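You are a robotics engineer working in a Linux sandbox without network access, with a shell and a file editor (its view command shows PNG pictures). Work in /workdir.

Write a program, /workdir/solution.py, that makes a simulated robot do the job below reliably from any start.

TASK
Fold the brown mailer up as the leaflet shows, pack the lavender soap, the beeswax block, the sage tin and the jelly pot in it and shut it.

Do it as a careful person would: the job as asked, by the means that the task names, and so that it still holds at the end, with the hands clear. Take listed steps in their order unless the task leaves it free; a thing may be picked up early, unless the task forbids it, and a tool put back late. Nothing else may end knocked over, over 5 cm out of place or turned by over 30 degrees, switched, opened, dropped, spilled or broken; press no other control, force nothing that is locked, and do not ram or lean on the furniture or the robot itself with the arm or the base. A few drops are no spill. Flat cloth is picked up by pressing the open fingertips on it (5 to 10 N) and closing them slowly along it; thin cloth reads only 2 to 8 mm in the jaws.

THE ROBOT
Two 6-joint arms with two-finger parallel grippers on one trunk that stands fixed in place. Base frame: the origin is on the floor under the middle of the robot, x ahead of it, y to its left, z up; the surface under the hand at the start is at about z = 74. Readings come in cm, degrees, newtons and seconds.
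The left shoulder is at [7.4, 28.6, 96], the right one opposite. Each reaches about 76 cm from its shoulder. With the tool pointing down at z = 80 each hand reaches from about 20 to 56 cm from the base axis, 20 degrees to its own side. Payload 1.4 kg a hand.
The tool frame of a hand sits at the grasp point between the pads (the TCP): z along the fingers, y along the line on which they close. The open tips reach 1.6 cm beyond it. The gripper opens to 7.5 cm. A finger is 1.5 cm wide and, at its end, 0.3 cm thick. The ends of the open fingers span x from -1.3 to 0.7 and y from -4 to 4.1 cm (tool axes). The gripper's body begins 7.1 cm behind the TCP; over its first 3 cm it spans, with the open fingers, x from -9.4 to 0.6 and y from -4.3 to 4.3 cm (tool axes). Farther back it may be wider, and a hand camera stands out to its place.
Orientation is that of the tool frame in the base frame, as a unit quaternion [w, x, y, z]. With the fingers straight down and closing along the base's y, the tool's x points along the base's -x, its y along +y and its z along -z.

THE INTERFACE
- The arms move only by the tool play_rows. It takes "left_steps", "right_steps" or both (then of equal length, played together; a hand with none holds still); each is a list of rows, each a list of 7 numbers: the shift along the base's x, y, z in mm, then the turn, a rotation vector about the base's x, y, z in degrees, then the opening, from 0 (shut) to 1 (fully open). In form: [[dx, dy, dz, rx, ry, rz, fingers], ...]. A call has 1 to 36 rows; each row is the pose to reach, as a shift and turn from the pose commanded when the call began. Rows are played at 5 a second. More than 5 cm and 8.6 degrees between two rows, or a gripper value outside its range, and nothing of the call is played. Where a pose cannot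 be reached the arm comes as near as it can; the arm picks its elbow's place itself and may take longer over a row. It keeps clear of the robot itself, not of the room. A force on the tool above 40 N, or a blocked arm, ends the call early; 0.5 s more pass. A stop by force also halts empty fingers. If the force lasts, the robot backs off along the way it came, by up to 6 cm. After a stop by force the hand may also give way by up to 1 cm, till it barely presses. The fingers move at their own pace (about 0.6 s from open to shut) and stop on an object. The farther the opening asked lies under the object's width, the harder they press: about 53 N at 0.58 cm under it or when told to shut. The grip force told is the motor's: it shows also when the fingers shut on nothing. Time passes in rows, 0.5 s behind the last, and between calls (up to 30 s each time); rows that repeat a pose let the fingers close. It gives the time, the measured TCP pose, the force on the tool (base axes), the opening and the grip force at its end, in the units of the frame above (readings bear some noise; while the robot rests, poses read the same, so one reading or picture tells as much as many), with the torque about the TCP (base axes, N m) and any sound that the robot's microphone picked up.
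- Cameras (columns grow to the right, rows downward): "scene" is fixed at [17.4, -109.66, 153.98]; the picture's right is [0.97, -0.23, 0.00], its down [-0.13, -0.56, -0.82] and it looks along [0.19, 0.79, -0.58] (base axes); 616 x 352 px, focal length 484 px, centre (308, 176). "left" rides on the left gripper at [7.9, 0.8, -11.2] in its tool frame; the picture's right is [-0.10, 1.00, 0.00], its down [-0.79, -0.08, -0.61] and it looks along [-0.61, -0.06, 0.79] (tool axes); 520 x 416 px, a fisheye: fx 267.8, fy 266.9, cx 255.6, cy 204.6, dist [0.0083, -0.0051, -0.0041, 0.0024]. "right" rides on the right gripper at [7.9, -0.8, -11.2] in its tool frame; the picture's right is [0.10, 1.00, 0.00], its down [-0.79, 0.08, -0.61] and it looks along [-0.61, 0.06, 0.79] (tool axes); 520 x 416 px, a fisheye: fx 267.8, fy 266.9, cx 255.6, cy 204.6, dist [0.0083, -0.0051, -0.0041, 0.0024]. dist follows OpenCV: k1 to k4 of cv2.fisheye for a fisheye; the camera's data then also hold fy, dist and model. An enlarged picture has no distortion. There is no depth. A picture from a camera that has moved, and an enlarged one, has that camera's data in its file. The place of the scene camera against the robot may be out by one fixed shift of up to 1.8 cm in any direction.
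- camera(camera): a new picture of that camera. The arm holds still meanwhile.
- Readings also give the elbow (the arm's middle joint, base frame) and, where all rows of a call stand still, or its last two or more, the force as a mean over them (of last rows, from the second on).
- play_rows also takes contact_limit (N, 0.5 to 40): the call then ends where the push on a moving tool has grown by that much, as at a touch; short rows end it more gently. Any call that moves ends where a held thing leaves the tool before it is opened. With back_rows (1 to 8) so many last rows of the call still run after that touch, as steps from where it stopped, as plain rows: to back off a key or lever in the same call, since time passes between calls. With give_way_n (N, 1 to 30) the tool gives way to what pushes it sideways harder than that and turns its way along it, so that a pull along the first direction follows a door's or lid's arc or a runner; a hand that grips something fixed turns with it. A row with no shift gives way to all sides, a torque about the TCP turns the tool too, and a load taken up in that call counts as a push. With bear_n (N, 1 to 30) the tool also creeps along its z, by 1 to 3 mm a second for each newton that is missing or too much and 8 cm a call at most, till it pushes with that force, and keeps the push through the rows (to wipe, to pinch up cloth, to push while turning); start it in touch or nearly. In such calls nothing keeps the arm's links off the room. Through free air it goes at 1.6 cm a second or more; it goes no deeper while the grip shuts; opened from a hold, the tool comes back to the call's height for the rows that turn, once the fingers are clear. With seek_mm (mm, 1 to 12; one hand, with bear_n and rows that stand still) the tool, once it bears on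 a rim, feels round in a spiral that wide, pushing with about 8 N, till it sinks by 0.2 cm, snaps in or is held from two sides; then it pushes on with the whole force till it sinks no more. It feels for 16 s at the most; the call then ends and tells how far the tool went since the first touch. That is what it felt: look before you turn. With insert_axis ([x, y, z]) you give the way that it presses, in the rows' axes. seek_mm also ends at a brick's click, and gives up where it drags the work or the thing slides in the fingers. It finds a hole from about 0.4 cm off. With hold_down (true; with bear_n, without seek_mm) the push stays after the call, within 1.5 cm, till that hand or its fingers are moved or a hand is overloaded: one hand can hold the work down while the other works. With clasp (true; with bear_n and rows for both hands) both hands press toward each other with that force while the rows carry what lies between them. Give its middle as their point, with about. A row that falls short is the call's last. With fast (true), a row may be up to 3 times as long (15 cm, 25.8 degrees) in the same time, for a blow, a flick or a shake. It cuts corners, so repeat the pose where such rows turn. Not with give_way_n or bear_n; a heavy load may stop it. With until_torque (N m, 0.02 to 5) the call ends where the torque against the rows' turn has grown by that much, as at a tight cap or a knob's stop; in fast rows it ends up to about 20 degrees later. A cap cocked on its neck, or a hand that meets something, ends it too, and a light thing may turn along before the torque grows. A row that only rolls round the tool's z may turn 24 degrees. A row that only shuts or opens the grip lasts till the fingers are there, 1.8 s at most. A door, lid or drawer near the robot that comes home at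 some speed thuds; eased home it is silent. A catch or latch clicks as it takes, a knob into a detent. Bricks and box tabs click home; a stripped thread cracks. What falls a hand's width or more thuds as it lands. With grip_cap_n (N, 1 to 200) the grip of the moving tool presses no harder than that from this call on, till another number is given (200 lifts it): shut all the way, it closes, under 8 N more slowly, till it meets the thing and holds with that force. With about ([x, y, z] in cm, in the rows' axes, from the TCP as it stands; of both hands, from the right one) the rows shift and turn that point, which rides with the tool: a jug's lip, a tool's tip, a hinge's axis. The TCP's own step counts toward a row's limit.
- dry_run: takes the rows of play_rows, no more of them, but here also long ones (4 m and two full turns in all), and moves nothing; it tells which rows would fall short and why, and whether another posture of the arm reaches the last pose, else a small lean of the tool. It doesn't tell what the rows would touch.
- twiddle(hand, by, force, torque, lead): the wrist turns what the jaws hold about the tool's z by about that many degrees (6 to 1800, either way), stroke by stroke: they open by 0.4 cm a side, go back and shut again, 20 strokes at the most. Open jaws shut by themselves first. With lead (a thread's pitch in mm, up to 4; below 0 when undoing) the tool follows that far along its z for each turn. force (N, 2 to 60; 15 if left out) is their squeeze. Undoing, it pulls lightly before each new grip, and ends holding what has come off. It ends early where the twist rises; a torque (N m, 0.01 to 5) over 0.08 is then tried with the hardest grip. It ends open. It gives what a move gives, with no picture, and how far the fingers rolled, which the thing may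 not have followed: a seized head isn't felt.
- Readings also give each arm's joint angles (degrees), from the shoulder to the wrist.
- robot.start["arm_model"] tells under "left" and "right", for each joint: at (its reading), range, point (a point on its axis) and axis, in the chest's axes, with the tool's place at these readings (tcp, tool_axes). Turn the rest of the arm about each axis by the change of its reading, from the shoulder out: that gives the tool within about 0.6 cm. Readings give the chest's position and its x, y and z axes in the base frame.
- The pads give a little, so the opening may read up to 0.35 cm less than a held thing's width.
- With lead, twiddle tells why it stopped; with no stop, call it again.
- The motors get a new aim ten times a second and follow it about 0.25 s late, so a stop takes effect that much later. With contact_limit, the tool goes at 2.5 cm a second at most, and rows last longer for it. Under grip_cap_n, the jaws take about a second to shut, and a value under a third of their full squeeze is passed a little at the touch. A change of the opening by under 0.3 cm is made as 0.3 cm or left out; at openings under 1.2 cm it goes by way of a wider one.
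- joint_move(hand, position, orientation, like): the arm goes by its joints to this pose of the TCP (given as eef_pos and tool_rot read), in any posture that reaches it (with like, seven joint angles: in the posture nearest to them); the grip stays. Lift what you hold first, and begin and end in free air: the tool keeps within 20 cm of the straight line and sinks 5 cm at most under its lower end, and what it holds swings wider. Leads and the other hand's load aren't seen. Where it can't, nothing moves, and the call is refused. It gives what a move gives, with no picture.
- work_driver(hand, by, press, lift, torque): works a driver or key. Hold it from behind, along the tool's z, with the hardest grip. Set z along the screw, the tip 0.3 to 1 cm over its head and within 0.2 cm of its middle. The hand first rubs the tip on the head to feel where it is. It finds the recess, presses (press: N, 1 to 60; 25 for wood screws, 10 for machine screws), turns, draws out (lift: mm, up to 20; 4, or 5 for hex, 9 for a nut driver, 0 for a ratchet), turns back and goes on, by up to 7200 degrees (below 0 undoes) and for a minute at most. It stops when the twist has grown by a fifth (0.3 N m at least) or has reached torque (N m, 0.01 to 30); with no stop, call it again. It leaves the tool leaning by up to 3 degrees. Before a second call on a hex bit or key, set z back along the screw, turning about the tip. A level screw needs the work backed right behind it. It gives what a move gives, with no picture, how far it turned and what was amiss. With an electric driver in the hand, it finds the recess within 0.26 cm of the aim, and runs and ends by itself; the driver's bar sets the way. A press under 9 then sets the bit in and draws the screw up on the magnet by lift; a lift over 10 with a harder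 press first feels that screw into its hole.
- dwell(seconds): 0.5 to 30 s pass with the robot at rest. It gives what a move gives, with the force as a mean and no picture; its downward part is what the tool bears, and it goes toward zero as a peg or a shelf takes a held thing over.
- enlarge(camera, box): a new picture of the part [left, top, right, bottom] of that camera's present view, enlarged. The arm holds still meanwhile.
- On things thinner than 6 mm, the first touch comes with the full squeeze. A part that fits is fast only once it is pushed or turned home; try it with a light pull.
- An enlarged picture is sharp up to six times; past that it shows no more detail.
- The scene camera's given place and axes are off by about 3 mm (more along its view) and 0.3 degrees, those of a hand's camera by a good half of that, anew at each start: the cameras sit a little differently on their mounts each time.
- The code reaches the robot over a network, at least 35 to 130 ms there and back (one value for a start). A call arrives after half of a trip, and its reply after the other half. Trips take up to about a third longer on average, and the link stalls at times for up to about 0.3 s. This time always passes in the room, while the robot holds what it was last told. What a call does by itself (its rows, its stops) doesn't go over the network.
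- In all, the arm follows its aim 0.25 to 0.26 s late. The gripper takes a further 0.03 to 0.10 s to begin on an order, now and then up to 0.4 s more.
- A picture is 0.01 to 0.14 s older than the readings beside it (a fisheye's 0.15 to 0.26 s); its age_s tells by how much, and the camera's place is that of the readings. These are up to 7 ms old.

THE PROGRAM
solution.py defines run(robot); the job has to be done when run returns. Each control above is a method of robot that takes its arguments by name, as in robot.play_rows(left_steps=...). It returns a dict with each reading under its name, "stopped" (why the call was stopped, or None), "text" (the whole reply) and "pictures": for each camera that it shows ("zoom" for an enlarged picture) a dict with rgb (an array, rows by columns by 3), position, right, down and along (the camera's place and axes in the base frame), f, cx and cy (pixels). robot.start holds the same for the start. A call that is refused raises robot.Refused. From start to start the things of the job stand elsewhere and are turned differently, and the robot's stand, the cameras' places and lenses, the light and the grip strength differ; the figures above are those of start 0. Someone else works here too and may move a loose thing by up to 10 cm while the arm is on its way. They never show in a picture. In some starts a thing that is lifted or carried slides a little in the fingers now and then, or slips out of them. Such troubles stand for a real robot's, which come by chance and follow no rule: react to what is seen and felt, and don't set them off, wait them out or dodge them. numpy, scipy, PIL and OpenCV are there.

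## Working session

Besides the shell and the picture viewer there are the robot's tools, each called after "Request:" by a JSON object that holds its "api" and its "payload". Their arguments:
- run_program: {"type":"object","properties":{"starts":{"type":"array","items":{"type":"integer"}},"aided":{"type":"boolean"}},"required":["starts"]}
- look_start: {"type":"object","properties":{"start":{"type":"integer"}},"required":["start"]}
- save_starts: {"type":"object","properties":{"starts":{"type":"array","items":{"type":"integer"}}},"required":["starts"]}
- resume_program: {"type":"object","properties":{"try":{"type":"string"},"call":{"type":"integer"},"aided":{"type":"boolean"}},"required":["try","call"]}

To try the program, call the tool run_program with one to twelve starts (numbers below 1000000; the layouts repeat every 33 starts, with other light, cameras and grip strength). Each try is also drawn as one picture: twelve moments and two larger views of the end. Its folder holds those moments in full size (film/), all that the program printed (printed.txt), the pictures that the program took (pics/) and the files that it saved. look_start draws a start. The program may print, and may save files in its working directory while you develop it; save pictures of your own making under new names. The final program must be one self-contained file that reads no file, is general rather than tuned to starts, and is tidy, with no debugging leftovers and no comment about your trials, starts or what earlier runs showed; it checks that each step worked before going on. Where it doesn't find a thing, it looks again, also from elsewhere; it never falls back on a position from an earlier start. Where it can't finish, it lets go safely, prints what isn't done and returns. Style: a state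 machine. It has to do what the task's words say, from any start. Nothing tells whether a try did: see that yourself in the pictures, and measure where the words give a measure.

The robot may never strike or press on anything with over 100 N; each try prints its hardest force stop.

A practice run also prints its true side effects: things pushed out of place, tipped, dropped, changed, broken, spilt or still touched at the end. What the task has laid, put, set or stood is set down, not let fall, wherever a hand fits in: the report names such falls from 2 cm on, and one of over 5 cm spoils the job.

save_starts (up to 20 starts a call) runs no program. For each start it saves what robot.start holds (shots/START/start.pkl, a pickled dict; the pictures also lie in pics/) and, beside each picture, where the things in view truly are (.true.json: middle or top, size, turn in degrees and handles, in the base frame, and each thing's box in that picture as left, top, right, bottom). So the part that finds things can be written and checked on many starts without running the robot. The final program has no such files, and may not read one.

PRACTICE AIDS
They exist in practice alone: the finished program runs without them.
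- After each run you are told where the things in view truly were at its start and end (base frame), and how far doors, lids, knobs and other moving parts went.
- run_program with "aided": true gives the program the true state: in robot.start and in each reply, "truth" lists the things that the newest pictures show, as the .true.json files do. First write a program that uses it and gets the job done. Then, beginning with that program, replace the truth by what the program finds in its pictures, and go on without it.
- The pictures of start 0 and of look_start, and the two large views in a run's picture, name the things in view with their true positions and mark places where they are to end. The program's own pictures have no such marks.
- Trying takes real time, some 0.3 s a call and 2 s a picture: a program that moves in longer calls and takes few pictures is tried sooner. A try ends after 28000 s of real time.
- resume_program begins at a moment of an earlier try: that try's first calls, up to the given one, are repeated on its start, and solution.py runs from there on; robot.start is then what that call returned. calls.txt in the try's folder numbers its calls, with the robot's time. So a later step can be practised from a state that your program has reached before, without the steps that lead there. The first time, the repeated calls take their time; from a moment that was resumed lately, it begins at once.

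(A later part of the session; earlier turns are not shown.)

```bash
cd /workdir/dev
cat src/c_fit.py src/d_world.py
```

```text
# ---------------------------------------------------------------- fitting the mailer to a picture

def make_edge_samples(step=0.45):
    """Points along the panels' outlines: panel, place in the blank, outward direction, panel beyond a crease."""
    index, places, outward = [], [], []
    for i, name in enumerate(NAMES):
        outline = PANELS[name][3]
        for a, b in zip(outline, np.roll(outline, -1, axis=0)):
            length = np.linalg.norm(b - a)
            if length < 0.7:
                continue
            n = np.array([b[1] - a[1], a[0] - b[0]]) / length
            if inside_outline(outline, ((a + b) / 2 + 0.02 * n)[None])[0]:
                n = -n
            for s in (np.arange(round(length / step)) + 0.5) / round(length / step):
                index.append(i)
                places.append(a + s * (b - a))
                outward.append(n)
    index, places, outward = np.array(index), np.array(places), np.array(outward)
    beyond = np.full(len(index), -1)
    for i, name in enumerate(NAMES):
        beyond[inside_outline(PANELS[name][3], places + 0.05 * outward)] = i
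    return index, np.c_[places, np.full(len(index), CARD / 2)], np.c_[outward, np.zeros(len(index))], beyond


EDGE_PANEL, EDGE_PLACE, EDGE_OUT, EDGE_BEYOND = make_edge_samples()


def first_hit(poses, origin, targets):
    """For rays from origin through targets: the nearest panel met, and where (1 = at the target)."""
    best, which = np.full(len(targets), np.inf), np.full(len(targets), -1)
    for i, name in enumerate(NAMES):
        back = inverse(poses[name])
        o = apply(back, origin)
        d = apply(back, targets) - o
        face = CARD if o[2] > CARD / 2 else 0.0
        s = (face - o[2]) / np.where(np.abs(d[:, 2]) < 1e-9, 1e-9, d[:, 2])
        hit = (s > 0) & (s < best)
        hit[hit] = inside_outline(PANELS[name][3], o[:2] + s[hit, None] * d[hit, :2])
        best[hit], which[hit] = s[hit], i
    return which, best


ANCESTORS = np.zeros((len(NAMES), len(NAMES)), bool)
for _i, _name in enumerate(NAMES):
    if PANELS[_name][0] is not None:
        ANCESTORS[_i] = ANCESTORS[NAMES.index(PANELS[_name][0])]
        ANCESTORS[_i, _i] = True


def dots(a, b):
    return np.einsum('ni,ni->n', a, b)


def subset(edges, which):
    return {key: values[which] for key, values in edges.items()}


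def sample(image, pixels):
    pixels = np.asarray(pixels, np.float32)
    return cv2.remap(image, pixels[..., 0], pixels[..., 1], cv2.INTER_LINEAR, borderMode=cv2.BORDER_REPLICATE)


def prepare(view):
    """Brightness and brownness of each pixel, and where the picture shows the robot or nothing."""
    if hasattr(view, 'features'):
        return
    rgb = cv2.GaussianBlur(view.rgb.astype(np.float32), (0, 0), 0.7)
    light = np.log(rgb.mean(axis=2) + 10)
    brown = np.log((rgb[..., 0] + 10) / (rgb[..., 2] + 10))
    bright = np.percentile(light, 85)
    lit = light > bright - 0.45
    view.white = np.percentile(brown[lit], 10)
    dark = ((light < bright - 0.75) & (brown < view.white + 0.2)) | (light < bright - 1.7)
    dark = cv2.morphologyEx(dark.astype(np.uint8), cv2.MORPH_OPEN, np.ones((5, 5), np.uint8))
    dark[[0, -1], :] = dark[:, [0, -1]] = 1
    view.hidden = cv2.dilate(dark, np.ones((5, 5), np.uint8))
    view.features = np.dstack([light, brown, view.hidden.astype(np.float32)])


def visible_edges(view, camera, angles):
    """The mailer's edges that a camera (its pose in the mailer's frame) should see."""
    poses = panel_poses(angles)
    all_poses = np.array([poses[n] for n in NAMES])
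    T = all_poses[EDGE_PANEL]
    eye = camera[:3, 3]
    middle = np.einsum('nij,nj->ni', T[:, :3, :3], EDGE_PLACE) + T[:, :3, 3]
    out = np.einsum('nij,nj->ni', T[:, :3, :3], EDGE_OUT)
    sight = eye - middle
    sight /= np.linalg.norm(sight, axis=1, keepdims=True)
    facing = dots(T[:, :3, 2], sight)
    face = T[:, :3, 2] * np.sign(facing)[:, None]
    crease = EDGE_BEYOND >= 0
    bent = dots(T[:, :3, 2], all_poses[EDGE_BEYOND, :3, 2]) < 0.9
    cut_seen = (dots(out, sight) > 0) & ~crease
    P = middle + face * np.where(cut_seen, -CARD / 2, CARD / 2)[:, None] - out * (crease & (facing > 0))[:, None] * CARD / 2
    to_camera = inverse(camera)
    Pc = apply(to_camera, P)
    pixel = view.project(Pc)
    i = np.flatnonzero((pixel > 3).all(axis=1) & (pixel < (view.width - 4, view.height - 4)).all(axis=1)
                       & (Pc[:, 2] > 1) & (np.abs(facing) > 0.07) & (bent | ~crease))
    own, _ = first_hit(poses, eye, middle[i] + face[i] * CARD / 2 - 0.2 * out[i])
    i = i[own == EDGE_PANEL[i]]
    tangent = view.project(apply(to_camera, P[i] + 0.05 * np.cross(face[i], out[i]))) - pixel[i]
    normal = np.c_[tangent[:, 1], -tangent[:, 0]] / np.linalg.norm(tangent, axis=1, keepdims=True)
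    normal *= np.sign(dots(normal, view.project(apply(to_camera, P[i] + 0.05 * out[i])) - pixel[i]))[:, None]
    behind, depth = first_hit(poses, eye, apply(camera, view.rays(pixel[i] + 4 * normal)))
    step = np.abs(dots(all_poses[behind, :3, 2], face[i])) < 0.9
    step |= ~crease[i] & (depth - np.linalg.norm(Pc[i], axis=1) > 1.5)
    edges = dict(panel=EDGE_PANEL[i], point=Pc[i], pixel=pixel[i], normal=normal, outline=behind < 0)
    return subset(edges, (behind < 0) | step)


def edge_slopes(view, camera, angles, edges):
    """Pixels by which each edge moves with the camera's pose and with the fold angles."""
    shifts = np.stack([view.project(edges['point'] + 0.01 * e) - edges['pixel'] for e in np.eye(3)], axis=2) / 0.01
    slope = np.einsum('ni,nij->nj', edges['normal'], shifts)
    poses, by_angle = panel_poses(angles), np.zeros((len(slope), len(NAMES)))
    for k, name in enumerate(NAMES):
        T = inverse(camera) @ poses[name]
        motion = np.cross(T[:3, :3] @ PANELS[name][2], edges['point'] - apply(T, PANELS[name][1]))
        by_angle[:, k] = ANCESTORS[edges['panel'], k] * dots(slope, motion) * np.pi / 180
    return np.c_[-slope, np.cross(slope, edges['point'])], by_angle


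def edge_strength(view, edges, reach):
    """How much the picture looks like each edge, at each whole pixel across it."""
    if not len(edges['pixel']):
        return np.zeros((0, 2 * reach + 1))
    offsets = np.arange(-reach - 3, reach + 4)
    line = edges['pixel'][:, None] + offsets[None, :, None] * edges['normal'][:, None]
    side = np.c_[edges['normal'][:, 1], -edges['normal'][:, 0]][:, None]
    profile = sum(sample(view.features, line + k * side) for k in (-1.5, 0, 1.5)) / 3
    fall = (profile[:, 1:-5] + profile[:, 2:-4] - profile[:, 4:-2] - profile[:, 5:-1]) / 2
    strength = np.where(edges['outline'][:, None], fall[..., 1] - 0.5 * fall[..., 0],
                        0.8 * np.abs(fall[..., 0]) + 0.4 * np.abs(fall[..., 1]))
    hidden = (profile[:, 1:-5, 2] + profile[:, 5:-1, 2]) > 0
    return np.where(hidden, 0.0, np.maximum(strength, 1e-3))


def trust_in(strength):
    return np.clip((strength - 0.06) / 0.12, 0, 1)


def agreement(view, camera, angles, reach=2):
    """Edges that the picture bears out count for a shape; those that it does not, against."""
    edges = visible_edges(view, camera, angles)
    s = edge_strength(view, edges, reach)
    found = trust_in((s * (1 - 0.04 * np.arange(-reach, reach + 1) ** 2)).max(axis=1, initial=0))
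    return ((found - np.where(edges['outline'], 0.45, 0.3)) * (s.min(axis=1, initial=1) > 0)).sum()


def best_camera_shift(view, edges, covariance):
    """The change of the camera's pose, drawn from its covariance, that best lays the outline on the picture."""
    random = np.random.default_rng(0)
    edges = subset(edges, slice(None, None, 1 + len(edges['pixel']) // 150))
    root, best = np.linalg.cholesky(covariance + 1e-9 * np.eye(6)), np.zeros((1, 6))
    for count, scale, blur in ((1500, 1.2, 5.0), (800, 0.4, 3.5), (500, 0.15, 2.0)):
        soft = cv2.GaussianBlur(view.features, (0, 0), blur)
        draws = np.vstack([best, best[random.integers(len(best), size=count)] + scale * random.normal(size=(count, 6))])
        shifts = draws @ root.T
        pixels = view.project(np.einsum('kni,kij->knj', edges['point'] - shifts[:, None, :3], Rot.from_rotvec(shifts[:, 3:]).as_matrix()))
        inner, outer = [sample(soft, pixels + k * 1.5 * blur * edges['normal']) for k in (-1, 1)]
        score = (np.clip(inner[..., 1] - outer[..., 1], -0.3, 0.3) * (inner[..., 2] + outer[..., 2] < 0.4)).sum(axis=1)
        best = draws[np.argsort(0.15 * (draws ** 2).sum(axis=1) - score)[:12]]
    return root @ best[0]


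# ---------------------------------------------------------------- what the robot believes

SIDES = ('left', 'right')
SIGN = {'left': 1, 'right': -1}
OTHER = {'left': 'right', 'right': 'left'}
OFFSET_SPREAD = np.array([0.6, 1.5, 2.5, 3.5, 2.0, 2.5])
PLAY_SPREAD = np.array([0.15, 0.3, 0.4, 0.55, 0.4, 0.75])
JOINT_FRICTION = np.array([0.18, 1.1, 0.7, 0.8, 0.7, 0.95])
JOINT_STIFFNESS = np.array([80.0, 80, 80, 10, 10, 10])
BOX, FOLDS = slice(36, 42), slice(42, 42 + len(NAMES))


def read_pose(reply, side):
    w, x, y, z = reply[side + '_tool_rot']
    return pose(Rot.from_quat([x, y, z, w]).as_matrix(), reply[side + '_eef_pos'])


class Belief:
    """Kalman estimate of each arm's errors (joint offsets, foot, tool, play in the
    gears), of the mailer's pose and of its fold angles."""

    def __init__(self, chains):
        self.chains = chains
        self.box = flat_pose(38, 0, 0)
        self.x = np.zeros(FOLDS.stop)
        arm = np.r_[OFFSET_SPREAD, [1.2] * 3, [0.3] * 3, PLAY_SPREAD]
        self.P = np.diag(np.r_[arm, arm, 20, 20, 0.02, 0.001, 0.001, 1.0, [0.2] * len(NAMES)] ** 2)
        for side in SIDES:
            q, _ = chains[side].solve(pose(turn(Z, -30 * SIGN[side]) @ np.diag([-1.0, 1, -1]), (35, 12 * SIGN[side], 85)))
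            J = self.arm_jacobian(side, q, self.tool(side, q)[:3, 3])[:3]
            self.P = np.linalg.inv(np.linalg.inv(self.P) + J.T @ J / 0.6 ** 2)

    def copy(self):
        other = object.__new__(Belief)
        other.chains, other.box, other.x, other.P = self.chains, self.box.copy(), self.x.copy(), self.P.copy()
        return other

    def errors(self, side):
        x = self.x[18 * SIDES.index(side):]
        return x[:6] + x[12:18], x[6:9], x[9:12]

    def tool(self, side, q):
        """Where the tool truly is at these joint readings."""
        joints, foot, tip = self.errors(side)
        return pose(p=foot) @ self.chains[side].forward(q + joints)[0] @ pose(p=tip)

    def joints_for(self, side, T, near):
        joints, foot, tip = self.errors(side)
        chain = self.chains[side]
        q, room = chain.solve(pose(p=-foot) @ T @ pose(p=-tip), None if near is None else near + joints)
        q = q - joints
        return q, room if room <= -90 else chain.room(q)

    def postures(self, side, poses):
        """The same for many poses at once."""
        joints, foot, tip = self.errors(side)
        chain = self.chains[side]
        Q, near = chain.postures(pose(p=-foot) @ poses @ pose(p=-tip))
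        return Q - joints, np.where(near, chain.room(Q - joints), -90.0)

    def arm_jacobian(self, side, q, point):
        """Shift and turn (base axes) of a point on the hand for each entry of the state."""
        joints, foot, _ = self.errors(side)
        T, points, axes = self.chains[side].forward(q + joints)
        J, k = np.zeros((6, len(self.x))), 18 * SIDES.index(side)
        J[:, k:k + 6] = J[:, k + 12:k + 18] = np.vstack([np.cross(axes, point - foot - points).T, axes.T]) * np.pi / 180
        J[:3, k + 6:k + 9] = np.eye(3)
        J[:3, k + 9:k + 12] = T[:3, :3]
        return J

    def camera(self, side, q, mount):
        """A hand camera's pose in the mailer's frame, and how it changes with the state."""
        C = self.tool(side, q) @ mount
        J = self.arm_jacobian(side, q, C[:3, 3])
        axes = self.box[:3, :3]
        J[:3, 36:39] = -axes
        J[:3, 39:42] = -np.cross(axes.T, C[:3, 3] - self.box[:3, 3]).T
        J[3:, 39:42] = -axes
        return inverse(self.box) @ C, np.vstack([C[:3, :3].T @ J[:3], C[:3, :3].T @ J[3:]])

    def shifted(self, dx):
        other = self.copy()
        other.x = self.x + dx
        other.x[BOX] = 0
        other.box = self.box @ twist(dx[BOX])
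        return other

    def measured(self, row, miss, spread):
        gain = self.P @ row / (row @ self.P @ row + spread ** 2)
        other = self.shifted(gain * miss)
        other.P = self.P - np.outer(gain, row @ self.P)
        return other

    @property
    def angles(self):
        return dict(zip(NAMES, self.x[FOLDS]))

    @property
    def doubts(self):
        return dict(zip(NAMES, np.sqrt(np.diag(self.P)[FOLDS])))

    def reset(self, i, spread):
        self.P[i, :] = self.P[:, i] = 0
        self.P[i, i] = spread ** 2

    def expect(self, name, angle, spread):
        i = FOLDS.start + NAMES.index(name)
        self.x[i] = angle
        self.reset(i, spread)

    def nudged(self, shift, degrees):
        """The mailer may have slid by about this much."""
        for i, spread in ((36, shift), (37, shift), (41, np.radians(degrees))):
            self.P[i, i] += spread ** 2

    def joints_moved(self, side, travel):
        """The play in a joint is taken up anew as it moves."""
        k = 18 * SIDES.index(side) + 12
        keep = np.ones(len(self.x))
        keep[k:k + 6] = np.exp(-np.abs(travel) / 6.0)
        self.x *= keep
        self.P = self.P * np.outer(keep, keep)
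        self.P[range(k, k + 6), range(k, k + 6)] += (1 - keep[k:k + 6] ** 2) * PLAY_SPREAD ** 2


def refine(prior, dx, shot, panels, reaches):
    """Draws the belief onto the edges of these panels; gives the change, its information and each panel's share of matched edges."""
    view, dx = shot['view'], dx.copy()
    information = total = np.linalg.inv(prior.P)
    matched, seen = np.zeros(len(NAMES)), np.zeros(len(NAMES))
    for reach in reaches:
        now = prior.shifted(dx)
        camera, by_state = now.camera(shot['side'], shot['q'], shot['mount'])
        edges = visible_edges(view, camera, now.angles)
        edges = subset(edges, panels[edges['panel']] & (edges['outline'] | (reach <= 4)))
        if len(edges['panel']) < 10:
            continue
        s = edge_strength(view, edges, reach)
        k = np.clip(s.argmax(axis=1), 1, 2 * reach - 1)
        n = np.arange(len(k))
        a, b, c = s[n, k - 1], s[n, k], s[n, k + 1]
        miss = k - reach + np.clip(0.5 * (a - c) / np.minimum(a - 2 * b + c, -1e-6), -1, 1)
        trust = trust_in(b) * (a > 0) * (c > 0)
        by_camera, by_angle = edge_slopes(view, camera, now.angles, edges)
        J = by_camera @ by_state
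        J[:, FOLDS] = by_angle
        step = np.zeros(len(dx))
        for scale in (reach, reach / 2, reach / 4):
            w = trust / (1 + ((miss - J @ step) / max(scale, 0.8)) ** 2) ** 2 / np.where(edges['outline'], 4, 16)
            total = information + J.T @ (w[:, None] * J)
            step = np.linalg.solve(total, J.T @ (w * miss) - information @ dx)
        dx += step
        matched = np.bincount(edges['panel'], trust * (np.abs(miss - J @ step) < 1.8), len(NAMES))
        seen = np.bincount(edges['panel'], s[:, reach] > 0, len(NAMES))
    return dx, total, matched, seen


def observe(prior, shot):
    """The belief after one picture, and the share of the mailer's edges that it found (None where too few are in view)."""
    view = shot['view']
    prepare(view)
    doubtful = np.sqrt(np.diag(prior.P)[FOLDS]) > 2.6
    sure = ~(ANCESTORS & doubtful).any(axis=1)
    dx = np.zeros(len(prior.x))
    camera, J = prior.camera(shot['side'], shot['q'], shot['mount'])
    edges = visible_edges(view, camera, prior.angles)
    edges = subset(edges, edges['outline'] & sure[edges['panel']])
    if len(edges['panel']) >= 15:
        S = J @ prior.P @ J.T
        by_camera, _ = edge_slopes(view, camera, prior.angles, edges)
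        if np.median(dots(by_camera @ S, by_camera)) > 4.0 ** 2:
            dx = prior.P @ J.T @ np.linalg.solve(S + np.diag([1e-4] * 3 + [1e-6] * 3), best_camera_shift(view, edges, S))
        dx = refine(prior, dx, shot, sure, (8, 5, 3))[0]
    now = prior.shifted(dx)
    camera, angles = now.camera(shot['side'], shot['q'], shot['mount'])[0], now.angles
    for k in np.flatnonzero(doubtful):
        name, mean, doubt = NAMES[k], prior.angles[NAMES[k]], prior.doubts[NAMES[k]]
        offsets = np.arange(0, min(2.7 * doubt, 100), 1.5 if ANCESTORS[:, k].sum() > 3 else 3.0)
        offsets = [d for d in np.r_[offsets, -offsets[1:]] if -25 < mean + d < 185]
        angles[name] = mean + max(offsets, key=lambda d: agreement(view, camera, {**angles, name: mean + d}) - 0.7 * (d / doubt) ** 2)
        dx[FOLDS.start + k] = angles[name] - mean
    panels = np.ones(len(NAMES), bool)
    for reaches in ((4, 3), (3, 3)):
        dx, total, matched, seen = refine(prior, dx, shot, panels, reaches)
        if reaches[0] == 4:
            share = matched.sum() / seen.sum() if seen.sum() >= 25 else None
            for k in np.flatnonzero(doubtful):
                if matched @ ANCESTORS[:, k] < 4 + 0.3 * seen @ ANCESTORS[:, k]:
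                    panels &= ~ANCESTORS[:, k]
                    dx[FOLDS.start + k] = 0
    if share is None or share < 0.35:
        return prior, share
    result = prior.shifted(dx)
    result.P = np.linalg.inv(total)
    return result, share
```

```bash
cd /workdir/dev; cat src/e_body.py src/f_plan.py
```

```text
# ---------------------------------------------------------------- moving the arms

OPEN = 7.5
TIP = 1.6
MOST_PUSH = 29.0


class Trouble(Exception):
    """A step did not go as it should."""


class Way:
    """A pose for a tool to pass, with its opening (None: as before) and the force (N) that its tip is to exert."""

    def __init__(self, T, grip=None, push=(0, 0, 0)):
        self.T, self.grip = T, grip
        self.push = np.array(push, float) / max(np.linalg.norm(push) / MOST_PUSH, 1)

    def carried(self, frame):
        return Way(frame @ self.T, self.grip, frame[:3, :3] @ self.push)


def ways(path):
    return [w if isinstance(w, Way) else Way(w) for w in (path if isinstance(path, list) else [path])]


class Arm:
    def __init__(self, side, chain, reply):
        self.side, self.chain = side, chain
        self.read(reply)
        self.rest()
        self.grip = min(self.width, OPEN)

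    def read(self, reply):
        self.read_pose = read_pose(reply, self.side)
        self.q, _ = self.chain.solve(self.read_pose, np.array(reply[self.side + '_joint angles'], float)[self.chain.used])
        self.width = reply[self.side + '_width']
        self.force = np.array(reply[self.side + '_force'], float)

    def rest(self):
        self.command, self.aim, self.lead, self.push = self.read_pose, self.q.copy(), np.zeros(6), np.zeros(3)
        self.adrift = True

    def braced(self, Q, push):
        """The joint angles to ask for, so that the soft joints stand at Q while the tip pushes."""
        R, p, points, axes = self.chain.forward_many(np.atleast_2d(Q))
        torque = np.cross(axes, (p + TIP * R[:, :, 2])[:, None] - points) @ push / 100
        return Q + np.degrees(torque / JOINT_STIFFNESS)

    def commanded(self, aim, lead, push):
        q = self.braced(aim, push)[0] + lead
        return self.chain.forward(np.clip(q, self.chain.range[:, 0] + 2.5, self.chain.range[:, 1] - 2.5))[0]


class Body:
    """The two arms, moved by where their tools truly are."""

    def __init__(self, robot):
        self.robot = robot
        chains = make_chains(robot.start)
        self.arms = {side: Arm(side, chains[side], robot.start) for side in SIDES}
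        self.belief = Belief(chains)
        self.reply = robot.start

    def tool(self, side):
        return self.belief.tool(side, self.arms[side].q)

    def aimed(self, side):
        return self.belief.tool(side, self.arms[side].aim)

    def take(self, reply):
        for side, arm in self.arms.items():
            before = arm.q
            arm.read(reply)
            self.belief.joints_moved(side, arm.q - before)
        self.reply = reply

    def anchor(self, side):
        """Makes the pose at which an arm stands its commanded pose, which a broken-off move leaves unknown."""
        arm = self.arms[side]
        try:
            reply = self.robot.joint_move(hand=side, position=self.reply[side + '_eef_pos'],
                                          orientation=self.reply[side + '_tool_rot'], like=self.reply[side + '_joint angles'])
        except self.robot.Refused:
            return
        arm.rest()
        arm.adrift = False
        self.take(reply)

    def play(self, plans, **options):
        """Plays rows of (joint aim, lead against friction, push, opening) for one or both arms."""
        for first in range(0, len(next(iter(plans.values()))), 36):
            steps, asked = {}, {}
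            for side, plan in plans.items():
                arm = self.arms[side]
                asked[side] = [(arm.commanded(*row[:3]), *row) for row in plan[first:first + 36]]
                steps[side + '_steps'] = [[*(10 * (T[:3, 3] - arm.command[:3, 3])).tolist(),
                                           *np.degrees(rotvec(T[:3, :3] @ arm.command[:3, :3].T)).tolist(),
                                           float(np.clip(grip / OPEN, 0, 1))] for T, _, _, _, grip in asked[side]]
            reply = self.robot.play_rows(**steps, **options)
            self.take(reply)
            short = dict(re.findall(r'(left|right) hand out of reach.*?row (\d+)', reply['text']))
            last = min(map(int, short.values()), default=0) - 1
            for side in plans:
                arm = self.arms[side]
                arm.command, arm.aim, arm.lead, arm.push, arm.grip = asked[side][last]
                if reply['stopped'] or side in short:
                    arm.rest()
            for side in plans:
                if self.arms[side].adrift and not self.arms[side].push.any():
                    self.anchor(side)
            if reply['stopped'] or short:
                return False
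        return True

    def move(self, paths, speed=2.5, hold=0, ramp=3.0, leading=0.85, **options):
        """Takes the tools along their ways (base frame), the two in step; speed is in cm a row."""
        paths = {side: [Way(self.aimed(side), self.arms[side].grip, self.arms[side].push)] + ways(path) for side, path in paths.items()}
        legs = max(len(path) for path in paths.values()) - 1
        counts = np.ones(legs, int)
        for path in paths.values():
            path += [path[-1]] * (legs + 1 - len(path))
            for i, (a, b) in enumerate(zip(path, path[1:])):
                distance, angle = gap(a.T, b.T)
                strain = np.linalg.norm(b.push - a.push)
                counts[i] = max(counts[i], 1 + int(max(distance / speed, angle / min(6.0, 4 * speed)) + strain / ramp))
        plans = {side: [] for side in paths}
        for side, path in paths.items():
            arm = self.arms[side]
            q, lead, grip = arm.aim, arm.lead, arm.grip
            for a, b, count in zip(path, path[1:], counts):
                before, grip = grip, grip if b.grip is None else b.grip
                for s in np.arange(1, count + 1) / count:
                    aim, room = self.belief.joints_for(side, blend(a.T, b.T, s), q)
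                    if room < 1.0:
                        raise Trouble(f'the {side} hand cannot reach {np.round(b.T[:3, 3], 1)}')
                    lead = np.clip(lead + np.clip(3 * (aim - q), -0.6, 0.6), -leading * JOINT_FRICTION, leading * JOINT_FRICTION)
                    q = aim
                    plans[side].append((q, lead, a.push + s * (b.push - a.push), before + s * (grip - before)))
            plans[side] += [plans[side][-1]] * hold
        return self.play(plans, **options)

    def follow(self, side, path, grip):
        """Takes one arm through these postures."""
        arm = self.arms[side]
        plan, lead = [], arm.lead
        for a, b in zip(path, path[1:]):
            poses = [arm.chain.forward(a + s * (b - a))[0] for s in np.linspace(0, 1, 9)]
            distance, angle = 8 * np.max([gap(A, B) for A, B in zip(poses, poses[1:])], axis=0)
            count = 1 + int(max(distance / 2.6, angle / 6.0))
            for s in np.arange(1, count + 1) / count:
                lead = np.clip(lead + np.clip(3 * (b - a) / count, -0.6, 0.6), -0.85 * JOINT_FRICTION, 0.85 * JOINT_FRICTION)
                plan.append((a + s * (b - a), lead, np.zeros(3)))
            if len(path) > 2:
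                plan.append(plan[-1])
        grips = np.linspace(arm.grip, grip, len(plan) + 1)[1:]
        return self.play({side: [(*row, g) for row, g in zip(plan, grips)]})

    def settle(self, sides, within=0.12, tries=3):
        """Works off what joint friction has left between aim and reading; in free air only."""
        for _ in range(tries):
            plans = {}
            for side in sides:
                arm = self.arms[side]
                distance, angle = gap(self.tool(side), self.aimed(side))
                if distance > within or angle > 10 * within:
                    miss = arm.aim - arm.q
                    pull = arm.lead + miss
                    back = (miss * pull < 0.25 * JOINT_FRICTION * np.abs(miss)) & (np.abs(miss) > 0.15)
                    lead = np.where(back, np.sign(miss) * 0.7 * JOINT_FRICTION, arm.lead + 0.9 * miss)
                    plans[side] = [(arm.aim, np.clip(lead, -2.5 * JOINT_FRICTION, 2.5 * JOINT_FRICTION), arm.push, arm.grip)]
            if not plans:
                return
            self.play(plans)

    def felt(self, side, height):
        """The lowest corner of the fingertips rests on something of this height."""
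        arm = self.arms[side]
        corners = apply(self.tool(side), [(x, y * (arm.width / 2 + t), TIP) for x in (-0.6, 0.6) for y in (-1, 1) for t in (0, 0.3)])
        lowest = corners[corners[:, 2].argmin()]
        miss = height - lowest[2]
        if abs(miss) < 1.0:
            self.belief = self.belief.measured(self.belief.arm_jacobian(side, arm.q, lowest)[2], miss, 0.05)
        return miss

    def shoot(self, side):
        view = View(self.robot.camera(camera=side)['pictures'][side])
        arm = self.arms[side]
        return dict(side=side, view=view, q=arm.q.copy(), mount=inverse(arm.read_pose) @ view.read_pose, width=arm.width)

    def look(self, side):
        shot = self.shoot(side)
        self.belief, support = observe(self.belief, shot)
        return support


# ---------------------------------------------------------------- keeping clear of things

PLATE_FRONT, PLATE_TOP = 15.0, 90.5
BLADE = ((1.2, -0.5, 0.4), (0.0, -1.5, 0.55), (-1.5, -2.8, 1.0), (-3.0, -4.0, 1.5), (-4.4, -5.4, 2.1), (-5.6, -8.2, 2.3))


def hand_balls(width):
    """Balls (x, y, z, radius; tool frame) that fill the hand, the fingers first."""
    fingers = [(x, s * min(width / 2 + t / 2, 4.3 - t / 2), z, max(t / 2, 0.3))
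               for z, far, t in BLADE for s in (1, -1)
               for x in np.linspace(0.65 - max(t / 2, 0.3), far, 2 + int(-far / 1.8))]
    body = [(x, y, -7.55, 1.25) for x in (-8.3, -5.7, -3.1, -0.5) for y in (-3.2, -1.1, 1.1, 3.2)]
    wrist = [(-4.45, 0, z, 3.2) for z in (-11.0, -14.5, -18.0)]
    camera = [(7.9, 0, -11.2, 2.2), (4.5, 0, -11.3, 1.0), (2.5, 0, -11.3, 1.0), (0, 0, -11.3, 1.5)]
    return np.array(fingers + body + wrist + camera), len(fingers)


def arm_balls(belief, side, Q, width, load=None):
    """Centres (postures, balls, 3) and radii of the balls that fill hand and forearm."""
    joints, foot, tip = belief.errors(side)
    R, p, points, axes = belief.chains[side].forward_many(np.atleast_2d(Q) + joints)
    balls, _ = hand_balls(width)
    if load is not None:
        balls = np.vstack([balls, load])
    s = np.linspace(0, 1, 6)[None, :, None]
    centres = np.concatenate([np.einsum('nij,mj->nmi', R, balls[:, :3] + tip) + p[:, None],
                              points[:, 2:3] * (1 - s) + points[:, 3:4] * s,
                              points[:, 4:5] + np.array([0.0, 3.8])[:, None] * axes[:, 4:5]], axis=1) + foot
    return centres, np.r_[balls[:, 3], 6.5, 6.5, 6.0, 5.2, 4.4, 4.4, 3.8, 4.3]


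def room_needed(width, count):
    """Room (cm) that each of an arm's balls should keep from the things; none for the fingertips."""
    balls, _ = hand_balls(width)
    away = np.hypot(balls[:, 0], TIP - balls[:, 2])
    return np.r_[np.where(away < 2.0, 0.0, np.minimum(0.13 * away, 1.3)), np.full(count - len(balls), 1.5)]


def penalty(ratio):
    """Small where there is more room than needed (ratio 1), steep where there is none."""
    return np.exp(np.minimum(3 * (0.5 - ratio), 8))


def make_panel_points(step=0.7):
    grid = np.stack(np.meshgrid(np.arange(-13, 31, step), np.arange(-24, 24, step)), -1).reshape(-1, 2)
    points = {}
    for i, name in enumerate(NAMES):
        inner = grid[inside_outline(PANELS[name][3], grid)]
        points[name] = np.vstack([np.c_[inner, np.full(len(inner), CARD / 2)], EDGE_PLACE[EDGE_PANEL == i]])
    return points


PANEL_POINTS = make_panel_points()


def mailer_points(box, angles, names=NAMES):
    poses = panel_poses(angles)
    return np.vstack([apply(box @ poses[name], PANEL_POINTS[name]) for name in names])


def room_to_plate(centres, radii):
    beyond = np.maximum(centres[..., [0, 2]] - (PLATE_FRONT, PLATE_TOP), 0)
    return (np.linalg.norm(beyond, axis=-1) - radii).min(axis=-1)


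def room_between(centres, radii, others):
    """Per posture, the room between its balls and other balls (x, y, z, radius)."""
    room = np.full(len(centres), 50.0)
    for k in np.flatnonzero(radii > 0.5) if len(others) else ():
        room = np.minimum(room, (cdist(centres[:, k], others[:, :3]) - others[:, 3]).min(axis=1) - radii[k])
    return room


class Route:
    """Finds a way in joint space that keeps one arm off the table, the robot and a cloud of points."""

    def __init__(self, belief, side, width, cloud, other, load=None):
        self.belief, self.side, self.width, self.load = belief, side, width, load
        self.tree, self.other = cKDTree(cloud), other
        self.range = belief.chains[side].range + (6, -6)
        self.random = np.random.default_rng(0)

    def room(self, Q):
        """Per posture: room (cm) to the things, the table, the robot's plate and the other arm."""
        centres, radii = arm_balls(self.belief, self.side, Q, self.width, self.load)
        things = (self.tree.query(centres, distance_upper_bound=12.0)[0] - radii).min(axis=1)
        table = (centres[..., 2] - radii).min(axis=1) - TABLE
        return np.c_[things, table, room_to_plate(centres, radii), room_between(centres, radii, self.other)]

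    def free(self, a, b):
        count = 2 + int(np.abs(b - a) @ (0.9, 0.9, 0.8, 0.5, 0.4, 0.25) / 1.2)
        Q = a + np.linspace(0, 1, count)[:, None] * (b - a)
        need = np.tile((2.2, 2.0, 1.0, 3.5), (count, 1))
        for end, room in self.ends:
            away = np.abs(Q - end) @ (0.7, 0.7, 0.6, 0.4, 0.3, 0.15)
            need = np.minimum(need, room - 0.25 + 0.12 * np.maximum(away[:, None] - 3, 0))
        return (self.room(Q[::4]) >= need[::4]).all() and (self.room(Q) >= need).all()

    def find(self, start, goal):
        self.ends = list(zip((start, goal), self.room(np.array([start, goal]))))
        if self.free(start, goal):
            return [start, goal]
        trees = [[[start]], [[goal]]]
        for attempt in range(700):
            mine, theirs = trees[attempt % 2], trees[1 - attempt % 2]
            spread = np.array([14, 14, 16, 18, 18, 20]) * min(0.4 + attempt / 60, 2.0)
            aim = start + self.random.random() * (goal - start) + spread * self.random.normal(size=6)
            aim = np.clip(aim, *self.range.T)
            branch = min(mine, key=lambda path: np.abs(path[-1] - aim).sum())
            reach = np.abs(aim - branch[-1]).max()
            aim = branch[-1] + (aim - branch[-1]) * min(1.0, self.random.uniform(4, 40) / reach)
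            if not self.free(branch[-1], aim):
                continue
            mine.append(branch + [aim])
            for path in sorted(theirs, key=lambda path: np.abs(path[-1] - aim).sum())[:2]:
                if self.free(aim, path[-1]):
                    whole = mine[-1] + path[::-1]
                    return self.shortened(whole if attempt % 2 == 0 else whole[::-1])
        return None

    def shortened(self, path):
        for _ in range(2):
            path = [a + s * (b - a) for a, b in zip(path, path[1:]) for s in (0, 0.5)] + [path[-1]]
            short, i = [path[0]], 0
            while i < len(path) - 1:
                i = next((j for j in range(len(path) - 1, i + 1, -1) if self.free(path[i], path[j])), i + 1)
                short.append(path[i])
            path = short
        return path


# ---------------------------------------------------------------- choosing how a hand stands

AWKWARD = 3.0
NOTHING = np.zeros((0, 4))


def hand(tip, along, back):
    """Tool pose with the fingers' ends at tip, pointing along, the camera's side towards back."""
    z = unit(along)
    x = unit(np.asarray(back, float) - z * np.dot(back, z))
    return pose(np.array([x, np.cross(z, x), z]).T, np.asarray(tip, float) - TIP * z)


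def pad(tip, along, back, push, width):
    """The same for the open finger whose inner face leads in the direction of push."""
    T = hand(tip, along, back)
    return T @ pose(p=np.sign(T[:3, 1] @ push) * width / 2 * Y)


def drawn_back(T, distance):
    return T @ pose(p=-distance * Z)


def leaning(towards, degrees):
    """Finger direction: down, leaning by degrees towards a heading."""
    return heading(towards) * np.sin(np.radians(degrees)) - Z * np.cos(np.radians(degrees))


def slanting(ahead, left):
    """Finger direction: down, leaning by these degrees towards x and towards y."""
    return unit([np.tan(np.radians(ahead)), np.tan(np.radians(left)), -1])


def make_attitudes():
    """Turns of a hand: fingers down or leaning by up to 70 degrees, rolled in steps of 20."""
    return np.array([turn(heading(towards + 90), -lean) @ turn(Z, back) @ np.diag([1.0, -1, -1])
                     for lean in range(0, 71, 10)
                     for towards in np.linspace(0, 360, max(1, round(36 * np.sin(np.radians(lean)))), endpoint=False)
                     for back in range(0, 360, 20)])


ATTITUDES = make_attitudes()


def touching(point, towards, attitudes=ATTITUDES):
    """Poses, one for each attitude, in which the shut fingertips touch this point as they push towards a direction."""
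    poses = np.tile(np.eye(4), (len(attitudes), 1, 1))
    slopes = towards @ attitudes[:, :, :2]
    corner = np.einsum('nij,nj->ni', attitudes[:, :, :2], np.clip(8 * slopes, -1, 1) * (0.6, 0.3))
    poses[:, :3, :3] = attitudes
    poses[:, :3, 3] = point - corner - TIP * attitudes[:, :, 2]
    return poses


class Station:
    """Poses (mailer frame) among which a hand is to choose at one point of its way. folds: the fold angles that
    will have changed by then; spare: the panels that the hand is to touch there."""

    def __init__(self, poses, grip=0.0, push=(0, 0, 0), folds=None, spare=(), dislike=0.0):
        self.poses, self.grip, self.push = np.array(poses), grip, np.array(push, float)
        self.folds, self.spare, self.dislike = folds or {}, spare, dislike + np.zeros(len(poses))

    def way(self, i):
        return Way(self.poses[i], self.grip, self.push)


class Course:
    """The pose that a hand has chosen at each of its stations, and the greatest awkwardness among them."""

    def __init__(self, side, stations, picks, cost):
        self.side, self.stations, self.picks, self.cost = side, stations, picks, cost
        self.ways = [station.way(i) for station, i in zip(stations, picks)]


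class Planner(Body):
    """Chooses poses and routes that keep clear of the mailer, the other things and the robot."""

    def __init__(self, robot):
        super().__init__(robot)
        self.cloud = np.array([[200.0, 0, 0]])

    def balls(self, side, Q=None, width=None):
        arm = self.arms[side]
        Q = np.vstack([arm.q, arm.braced(arm.aim, arm.push)]) if Q is None else Q
        centres, radii = arm_balls(self.belief, side, Q, arm.width if width is None else width)
        balls = np.c_[centres.reshape(-1, 3), np.tile(radii, len(centres))]
        return balls[balls[:, 3] > 0.5]

    def swept(self, course):
        """Balls that fill the room which an arm takes up along its course."""
        box, balls = self.belief.box, []
        for way in course.ways:
            q = self.belief.postures(course.side, box @ way.T[None])[0]
            balls.append(self.balls(course.side, np.vstack([q, self.arms[course.side].braced(q, box[:3, :3] @ way.push)]), way.grip))
        balls = np.vstack(balls)
        return balls[np.unique(np.round(balls * (1, 1, 1, 10)), axis=0, return_index=True)[1]]

    def mailer(self, folds=None, spare=()):
        return mailer_points(self.belief.box, {**self.belief.angles, **(folds or {})}, [name for name in NAMES if name not in spare])

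    def awkwardness(self, side, station, others=NOTHING, cloud=NOTHING[:, :3], wanted=True):
        """For each pose of a station, a cost that grows as it nears the joints' ends, the things, the robot or other balls."""
        arm, box = self.arms[side], self.belief.box
        Q, room = self.belief.postures(side, box @ station.poses)
        braced = arm.braced(Q, box[:3, :3] @ station.push)
        room = np.minimum(room, arm.chain.room(braced) + 2)
        total = np.full(len(Q), np.inf)
        i = np.flatnonzero((room > 3) & np.isfinite(station.dislike) & wanted)
        if not len(i):
            return total
        centres, radii = arm_balls(self.belief, side, Q[i], station.grip)
        need = room_needed(station.grip, len(radii))
        k = need > 0
        card = cKDTree(np.vstack([self.mailer(station.folds, station.spare), cloud])).query(centres[:, k], distance_upper_bound=9.0)[0]
        free = np.minimum(card - CARD / 2, centres[:, k, 2] - TABLE) - radii[k]
        cost = penalty(room[i] / 14) + penalty((free / need[k]).min(axis=1)) + station.dislike[i]
        keep = cost < max(cost.min(), AWKWARD) + 2
        i, cost, centres = i[keep], cost[keep], centres[keep]
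        free = cKDTree(self.cloud).query(centres, distance_upper_bound=9.0)[0] - radii
        both = np.concatenate([centres, arm_balls(self.belief, side, braced[i], station.grip)[0]], axis=1), np.r_[radii, radii]
        total[i] = (cost + penalty((free / np.maximum(need, 0.4)).min(axis=1))
                    + penalty((room_between(*both, others) - 1.5) / 3) + penalty((room_to_plate(*both) - 1) / 2))
        return total

    def plan_rigid(self, side, stations, **surroundings):
        """The course that takes the same pose of each station, with the least awkwardness."""
        costs = []
        for station in stations:
            costs.append(self.awkwardness(side, station, wanted=np.isfinite(costs[-1]) if costs else True, **surroundings))
        best = int(np.argmin(np.mean(costs, axis=0) + np.max(costs, axis=0)))
        return Course(side, stations, [best] * len(stations), max(cost[best] for cost in costs))

    def plan_supple(self, side, stations, **surroundings):
        """The course with the least awkwardness and turning in all."""
        costs = [self.awkwardness(side, station, **surroundings) for station in stations]
        usable = [np.argsort(cost)[:max(1, min(500, np.isfinite(cost).sum()))] for cost in costs]
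        quats = [Rot.from_matrix(station.poses[i, :3, :3]).as_quat() for station, i in zip(stations, usable)]
        total, came = costs[0][usable[0]], []
        for k in range(1, len(stations)):
            turned = 2 * np.degrees(np.arccos(np.minimum(np.abs(quats[k - 1] @ quats[k].T), 1)))
            paths = total[:, None] + (turned / 32) ** 2 + np.maximum(turned - 35, 0)
            came.append(paths.argmin(axis=0))
            total = paths.min(axis=0) + costs[k][usable[k]]
        chain = [int(total.argmin())]
        for step in reversed(came):
            chain.insert(0, step[chain[0]])
        picks = [i[k] for i, k in zip(usable, chain)]
        return Course(side, stations, picks, max(total.min() / len(stations), *(cost[i] for cost, i in zip(costs, picks))))

    def posture(self, side, T):
        q, room = self.belief.joints_for(side, T, None)
        if room < 1.0:
            raise Trouble(f'the {side} hand cannot reach {np.round(T[:3, 3], 1)}')
        return q

    def route(self, side, way, load=None):
        """Postures that take one tool through free air to a pose (base frame); None if no way is found."""
        arm = self.arms[side]
        width = max(arm.grip if way.grip is None else way.grip, arm.width)
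        route = Route(self.belief, side, width, np.vstack([self.cloud, self.mailer()]), self.balls(OTHER[side]), load)
        return route.find(arm.aim, self.posture(side, way.T))
```

```bash
cd /workdir/dev; cat src/g_things.py; sed -n 1,260p src/h_skills.py
```

```text
# ---------------------------------------------------------------- the goods

class Thing:
    """One of the goods. Its frame lies in the middle of its underside, x along its length."""

    def __init__(self, name, size, round_):
        self.name, self.size, self.round = name, np.array(size), round_
        self.pose, self.packed = None, False
        if round_:
            rim = np.array([heading(a) for a in range(0, 360, 15)]) * size[0] / 2
        else:
            rim = np.array([np.array([x, y, 0]) * self.size / 2 for s in np.linspace(-1, 1, 11) for t in (-1, 1) for x, y in ((s, t), (t, s))])
        self.shell = np.vstack([rim + z * Z for z in np.linspace(0.3, size[2], 5)] + [rim * k + size[2] * Z for k in (0.3, 0.65)])

    def points(self):
        return apply(self.pose, self.shell)

    def held(self, lean):
        """The tool's pose (own frame) as it holds the thing by its sides, the fingers leaning like this."""
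        along = leaning(0, lean)
        tip = self.size[2] / 2 * Z + 0.7 * along
        tip[2] = max(tip[2], 0.5 + 0.6 * abs(along[0]))
        return hand(tip, along, -X)

    def load(self, lean):
        """Balls (tool frame) that fill it as it is held."""
        radius = self.size[2] / 2 + 0.3
        reach = np.maximum(self.size[:2] / 2 - 0.7 * radius, 0)
        centres = [(x * reach[0], y * reach[1], self.size[2] / 2) for x in (-1, 0, 1) for y in (-1, 1)]
        return np.c_[apply(inverse(self.held(lean)), centres), np.full(6, radius)]

    def settings(self):
        """The ways in which it can be taken up or set down, turned and a little tilted, and how bad each is."""
        yaws = range(0, 360, 15 if self.round else 180)
        tilts = [(X, 0)] + [(X, a * s) for a in (6, 12, 17) for s in (1, -1)] + [(Y, 8), (Y, -8)]
        poses = [pose(turn(Z, yaw) @ turn(axis, tilt), abs(np.radians(tilt)) * (self.size[1::-1] @ axis[:2]) / 2 * Z)
                 for yaw in yaws for axis, tilt in tilts]
        return np.array(poses), np.array([(tilt / 20) ** 2 for _ in yaws for _, tilt in tilts])


def make_things():
    return [Thing('jelly pot', (4.3, 4.3, 3.9), True), Thing('sage tin', (4.9, 4.9, 2.4), True),
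            Thing('lavender soap', (7.0, 4.4, 2.4), False), Thing('beeswax block', (6.4, 3.2, 2.0), False)]


# ---------------------------------------------------------------- skills of the hands

SUFFIX = {'left': 'L', 'right': 'R'}
MOMENT = dict(front=31, back=31, lid=28, tuck=26, frontear=9, backear=9, wing=17, outer=20)
UPRIGHT = ATTITUDES[ATTITUDES[:, 2, 2] < -0.7]
FLOOR_HALF = np.array([6.15, 9.83])
FLOOR_SPOTS = [(u, v, CARD) for u in (-2.5, 0, 2.5) for v in (-6, -3, 0, 3, 6)]
STRADDLES = [(v, tilt, back) for v in (0, 1.5) for tilt in (0, -10) for back in (1, -1)]


def rim_spots(side):
    return [(u, 9.55 * SIGN[side], 6.6) for u in (-3, -1, 1, 3)]


def spot_on(angles, panel, spot, sense=1):
    """A point on a panel's outer face, and the direction of the push that folds it; with sense -1 the inner face."""
    T = panel_poses(angles)[panel]
    return apply(T, [*spot, CARD * (sense < 0)]), sense * T[:3, 2]


def lever(angles, crease, point, towards):
    origin, axis = crease_of(angles, crease)
    return np.cross(point - origin, towards) @ axis


def tipping(spots, force, way):
    """For each spot that is held down with this force: a cost that grows as a push comes near to tipping or turning the mailer."""
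    point, push = apply(way.T, TIP * Z), way.push
    load = force + 1.0 - push[2]
    centre = (force * spots[:, :2] - push[2] * point[:2] + push[:2] * (point[2] - 0.6 * spots[:, 2:])) / load
    turning = np.abs(np.cross(point - spots, push * (1, 1, 0))[:, 2]) / (5 * load)
    margin = (FLOOR_HALF - np.abs(centre)) / np.clip(FLOOR_HALF - np.abs(spots[:, :2]), 0.1, 3.5)
    return penalty(margin.min(axis=1)) * (point[2] > 2) + turning ** 2


def crease_of(angles, name):
    T = panel_poses(angles)[name]
    return apply(T, PANELS[name][1]), T[:3, :3] @ PANELS[name][2]


def pinching(spot, directions):
    """Poses (flat blank's frame) that pinch the card at a spot, the fingers pointing in these directions."""
    return np.array([hand(np.r_[spot, CARD / 2] + TIP * heading(a), heading(a), heading(a + b)) for a in directions for b in (90, -90)])


def stages(first, last, step):
    return np.linspace(first, last, 2 + int(abs(last - first) / step))


class Hands(Planner):
    """What the hands can do to the mailer and the goods. Poses are in the mailer's frame."""

    def __init__(self, robot):
        super().__init__(robot)
        self.holder = None
        self.most = dict.fromkeys(NAMES, 0.0)
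        self.keep = 0.66

    def here(self, side):
        return inverse(self.belief.box) @ self.tool(side)

    def meant(self, side):
        return inverse(self.belief.box) @ self.aimed(side)

    def tip(self, side):
        return apply(self.here(side), TIP * Z)

    def go(self, paths, **options):
        return self.move({side: [way.carried(self.belief.box) for way in ways(path)] for side, path in paths.items()}, **options)

    def grip(self, sides, width, **options):
        self.go({side: Way(self.meant(side), width) for side in sides}, hold=3, **options)

    def bring(self, side, way, load=None):
        """Takes a hand to a pose through free air; the other hand makes room if it is idle."""
        way, other = way.carried(self.belief.box), OTHER[side]
        idle = other != self.holder
        centres, radii = arm_balls(self.belief, side, self.posture(side, way.T), OPEN)
        if idle and room_between(centres, radii, self.balls(other))[0] < 5:
            self.retire(other)
        path = self.route(side, way, load)
        if path is None and idle:
            self.retire(other)
            path = self.route(side, way, load)
        if path is None or not self.follow(side, path, self.arms[side].grip if way.grip is None else way.grip):
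            raise Trouble(f'no free way for the {side} hand to {np.round(way.T[:3, 3], 1)}')

    def retire(self, side):
        s = SIGN[side]
        way = Way(hand((31, 29 * s, TABLE + 21), leaning(-50 * s, 28), heading(150 * s)))
        if gap(way.T, self.aimed(side))[0] > 1:
            path = self.route(side, way)
            if path is None or not self.follow(side, path, self.arms[side].grip):
                raise Trouble(f'the {side} hand cannot get out of the way')

    def withdraw(self, sides, distance):
        """Draws the fingers back along their length, as far as the arms reach."""
        paths = {}
        for side in sides:
            poses = np.array([drawn_back(self.aimed(side), d) for d in np.linspace(distance, 0, 10)])
            paths[side] = poses[np.argmax(self.belief.postures(side, poses)[1] > 4)]
        self.move(paths, speed=1.5)

    def approach(self, course):
        self.bring(course.side, course.ways[0])
        self.settle([course.side])
        self.belief.nudged(0.15, 0.5)
        self.watch(course.side)

    def watch(self, side):
        return self.look(side)

    # holding the mailer down

    def free_first(self):
        return sorted(SIDES, key=lambda side: side == self.holder)

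    def plan_hold(self, course, spots, force):
        """How the other hand can press on one of these spots, clear of a course; no stations if it does so already."""
        side = OTHER[course.side]
        moving = np.vstack([self.mailer(station.folds)[::2] for station in course.stations[::2] + course.stations[-1:]])
        surroundings = dict(others=self.swept(course), cloud=moving)

        def unsteady(places):
            places = np.array(places)
            on_floor = (np.abs(places[:, :2]) < FLOOR_HALF).all(axis=1)
            return on_floor * np.max([tipping(places, force, way) for way in course.ways], axis=0)

        if self.holder == side and cdist([self.tip(side)], spots).min() < 2.2:
            cost = self.awkwardness(side, Station([self.meant(side)], push=-force * Z, dislike=unsteady([self.tip(side)])), **surroundings)[0]
            if cost < 1.2:
                return Course(side, [], [], cost)
        poses = np.vstack([touching(np.array(spot), -Z, UPRIGHT) for spot in spots])
        dislike = 3 * (1 + poses[:, 2, 2]) + np.repeat(unsteady(spots), len(UPRIGHT))
        stations = [Station(poses, push=-force * Z, dislike=dislike), Station(shifted(poses, 3 * Z))]
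        return self.plan_rigid(side, stations, **surroundings)

    def hold(self, course, force):
        if not course.stations:
            return
        side, (down, above) = course.side, course.ways
        self.let_go()
        self.bring(side, above)
        self.watch(side)
        height = apply(down.T, TIP * Z)[2] - np.abs(down.T[2, :2]) @ (0.6, 0.3)
        self.go({side: shifted(down.T, 0.7 * Z)}, speed=1.0)
        self.settle([side], 0.15, 2)
        self.go({side: [shifted(down.T, -0.4 * Z), Way(shifted(down.T, -0.2 * Z), None, -4 * Z)]}, speed=0.7)
        self.felt(side, self.belief.box[2, 3] + height)
        self.go({side: Way(self.here(side), None, -force * Z)})
        self.holder = side
        self.check_hold()

    def check_hold(self):
        side = self.holder
        if side and self.meant(side)[2, 3] - self.here(side)[2, 3] > 1.5:
            self.let_go()
            raise Trouble(f'the {side} hand slid off the mailer')

    def let_go(self):
        if self.holder:
            side, self.holder = self.holder, None
            self.go({side: [self.here(side), shifted(self.here(side), 3 * Z)]}, speed=1.2)

    def prepare(self, options, force=18):
        """Of several (planner of a course, spots to hold), takes one that both hands can do, and gets them there."""
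        plans = []
        for planner, spots in options:
            course = planner()
            if course.cost < AWKWARD:
                hold = self.plan_hold(course, spots, force)
                plans.append((max(course.cost, hold.cost), course, hold))
                if plans[-1][0] < 1.0:
                    break
        cost, course, hold = min(plans, key=lambda plan: plan[0], default=(np.inf, None, None))
        if cost >= AWKWARD:
            raise Trouble('the hands find no room')
        self.hold(hold, force)
        self.approach(course)
        return course

    def shove(self, side, path, speed=1.0):
        """One hand pushes along its ways while the holder leans against the level part of the push."""
        paths = {side: path}
        if self.holder:
            T, down = self.meant(self.holder), self.arms[self.holder].push[2]
            paths[self.holder] = [Way(T, None, (*(-0.6 * way.push[:2]), down)) for way in path]
        if not self.go(paths, speed=speed):
            raise Trouble(f'the {side} hand was stopped')
        self.check_hold()

    # folding

    def rest_of(self, most):
        """The angle to which a crease springs back after it was held at this one."""
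        return self.keep * max(most - 14, 0)

    def spring(self, crease, angle, sense=1):
        """The moment (N cm) with which a crease resists at this angle."""
        full = MOMENT[crease.rstrip('LR')]
        if sense < 0:
            return full * np.clip((self.belief.angles[crease] - 10 - angle) / 40, 0, 1)
        most = max(angle, self.most[crease])
        rest = self.rest_of(most)
        return full * np.clip((angle - rest) / max(most - rest, 13), 0, 1)

    def loaded(self, touch, folds):
        """Fold angles and force as a touch (panel, spot, sense) holds the first of these folds; the other creases give."""
        angles, crease = {**self.belief.angles, **folds}, next(iter(folds))
        point, towards = spot_on(angles, *touch)
        force = self.spring(crease, angles[crease], touch[2]) / abs(lever(angles, crease, point, towards))
        locked = min(angles['innerL'], angles['innerR']) > 75
        for name in np.array(NAMES)[ANCESTORS[NAMES.index(touch[0])]]:
            if name not in folds:
                stiffness = 13 if locked and name == 'back' else MOMENT[name.rstrip('LR')] / 11
                angles[name] += np.clip(force * lever(angles, name, point, towards) / stiffness, -11, 11)
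        return angles, force

    def finger_station(self, touch, folds, off=0.0, attitudes=ATTITUDES):
        """A fingertip on a spot, or off cm before it."""
        angles, force = ({**self.belief.angles, **folds}, 0) if off else self.loaded(touch, folds)
        point, towards = spot_on(angles, *touch)
        facing = attitudes[:, :, 2] @ towards
        dislike = (0.15 + 0.04 * force) * np.sqrt(np.maximum(1 - facing ** 2, 0)) + 6 * np.maximum(0.15 - facing, 0)
        return Station(touching(point - off * towards, towards, attitudes), 0, force * towards, angles, dislike=dislike)

    def plan_push(self, side, touch, marks, off=1.2, **surroundings):
        """A fingertip's course through these folds."""
        before = self.finger_station(touch, marks[0], off)
        stations = [Station(drawn_back(before.poses, 4.0), folds=marks[0]), before] + [self.finger_station(touch, folds) for folds in marks]
        course = self.plan_supple(side, stations, **surroundings)
        course.touch, course.marks = touch, marks
        return course

    def push_way(self, course, k, folds=None, off=0.0):
        """The way at mark k of a push (k need not be whole), by what is known now."""
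        i = min(int(k), len(course.marks) - 2)
        attitude = blend(course.ways[i + 2].T, course.ways[i + 3].T, k - i)[None, :3, :3]
        return self.finger_station(course.touch, folds or course.marks[k], off, attitude).way(0)

    def reached(self, course, folds):
        """The angle to which the fingertip, as it reads, has pushed the first of these folds."""
        angles, crease = self.loaded(course.touch, folds)[0], next(iter(folds))
        point, towards = spot_on(angles, *course.touch)
        origin, axis = crease_of(angles, crease)
        contact = self.tip(course.side) + np.abs(towards @ self.here(course.side)[:3, :2]) @ (0.6, 0.3) * towards
        return folds[crease] + angle_about(axis, point - origin, contact - origin)

    def bend(self, crease, touches, to, dwell=0, off=1.2):
        """Pushes a crease round to an angle with a fingertip. touches: (hand, panel, spot on it, spots to hold)."""
        first = self.belief.angles[crease]
        angles, sense = stages(first, to, 24), np.sign(to - first)
        course = self.prepare([(partial(self.plan_push, side, (panel, spot, sense), [{crease: a} for a in angles], off), holds)
                               for side, panel, spot, holds in touches])
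        side = course.side

        def way(angle, off=0.0):
            return self.push_way(course, np.interp(sense * angle, sense * angles, range(len(angles))), {crease: angle}, off)
```

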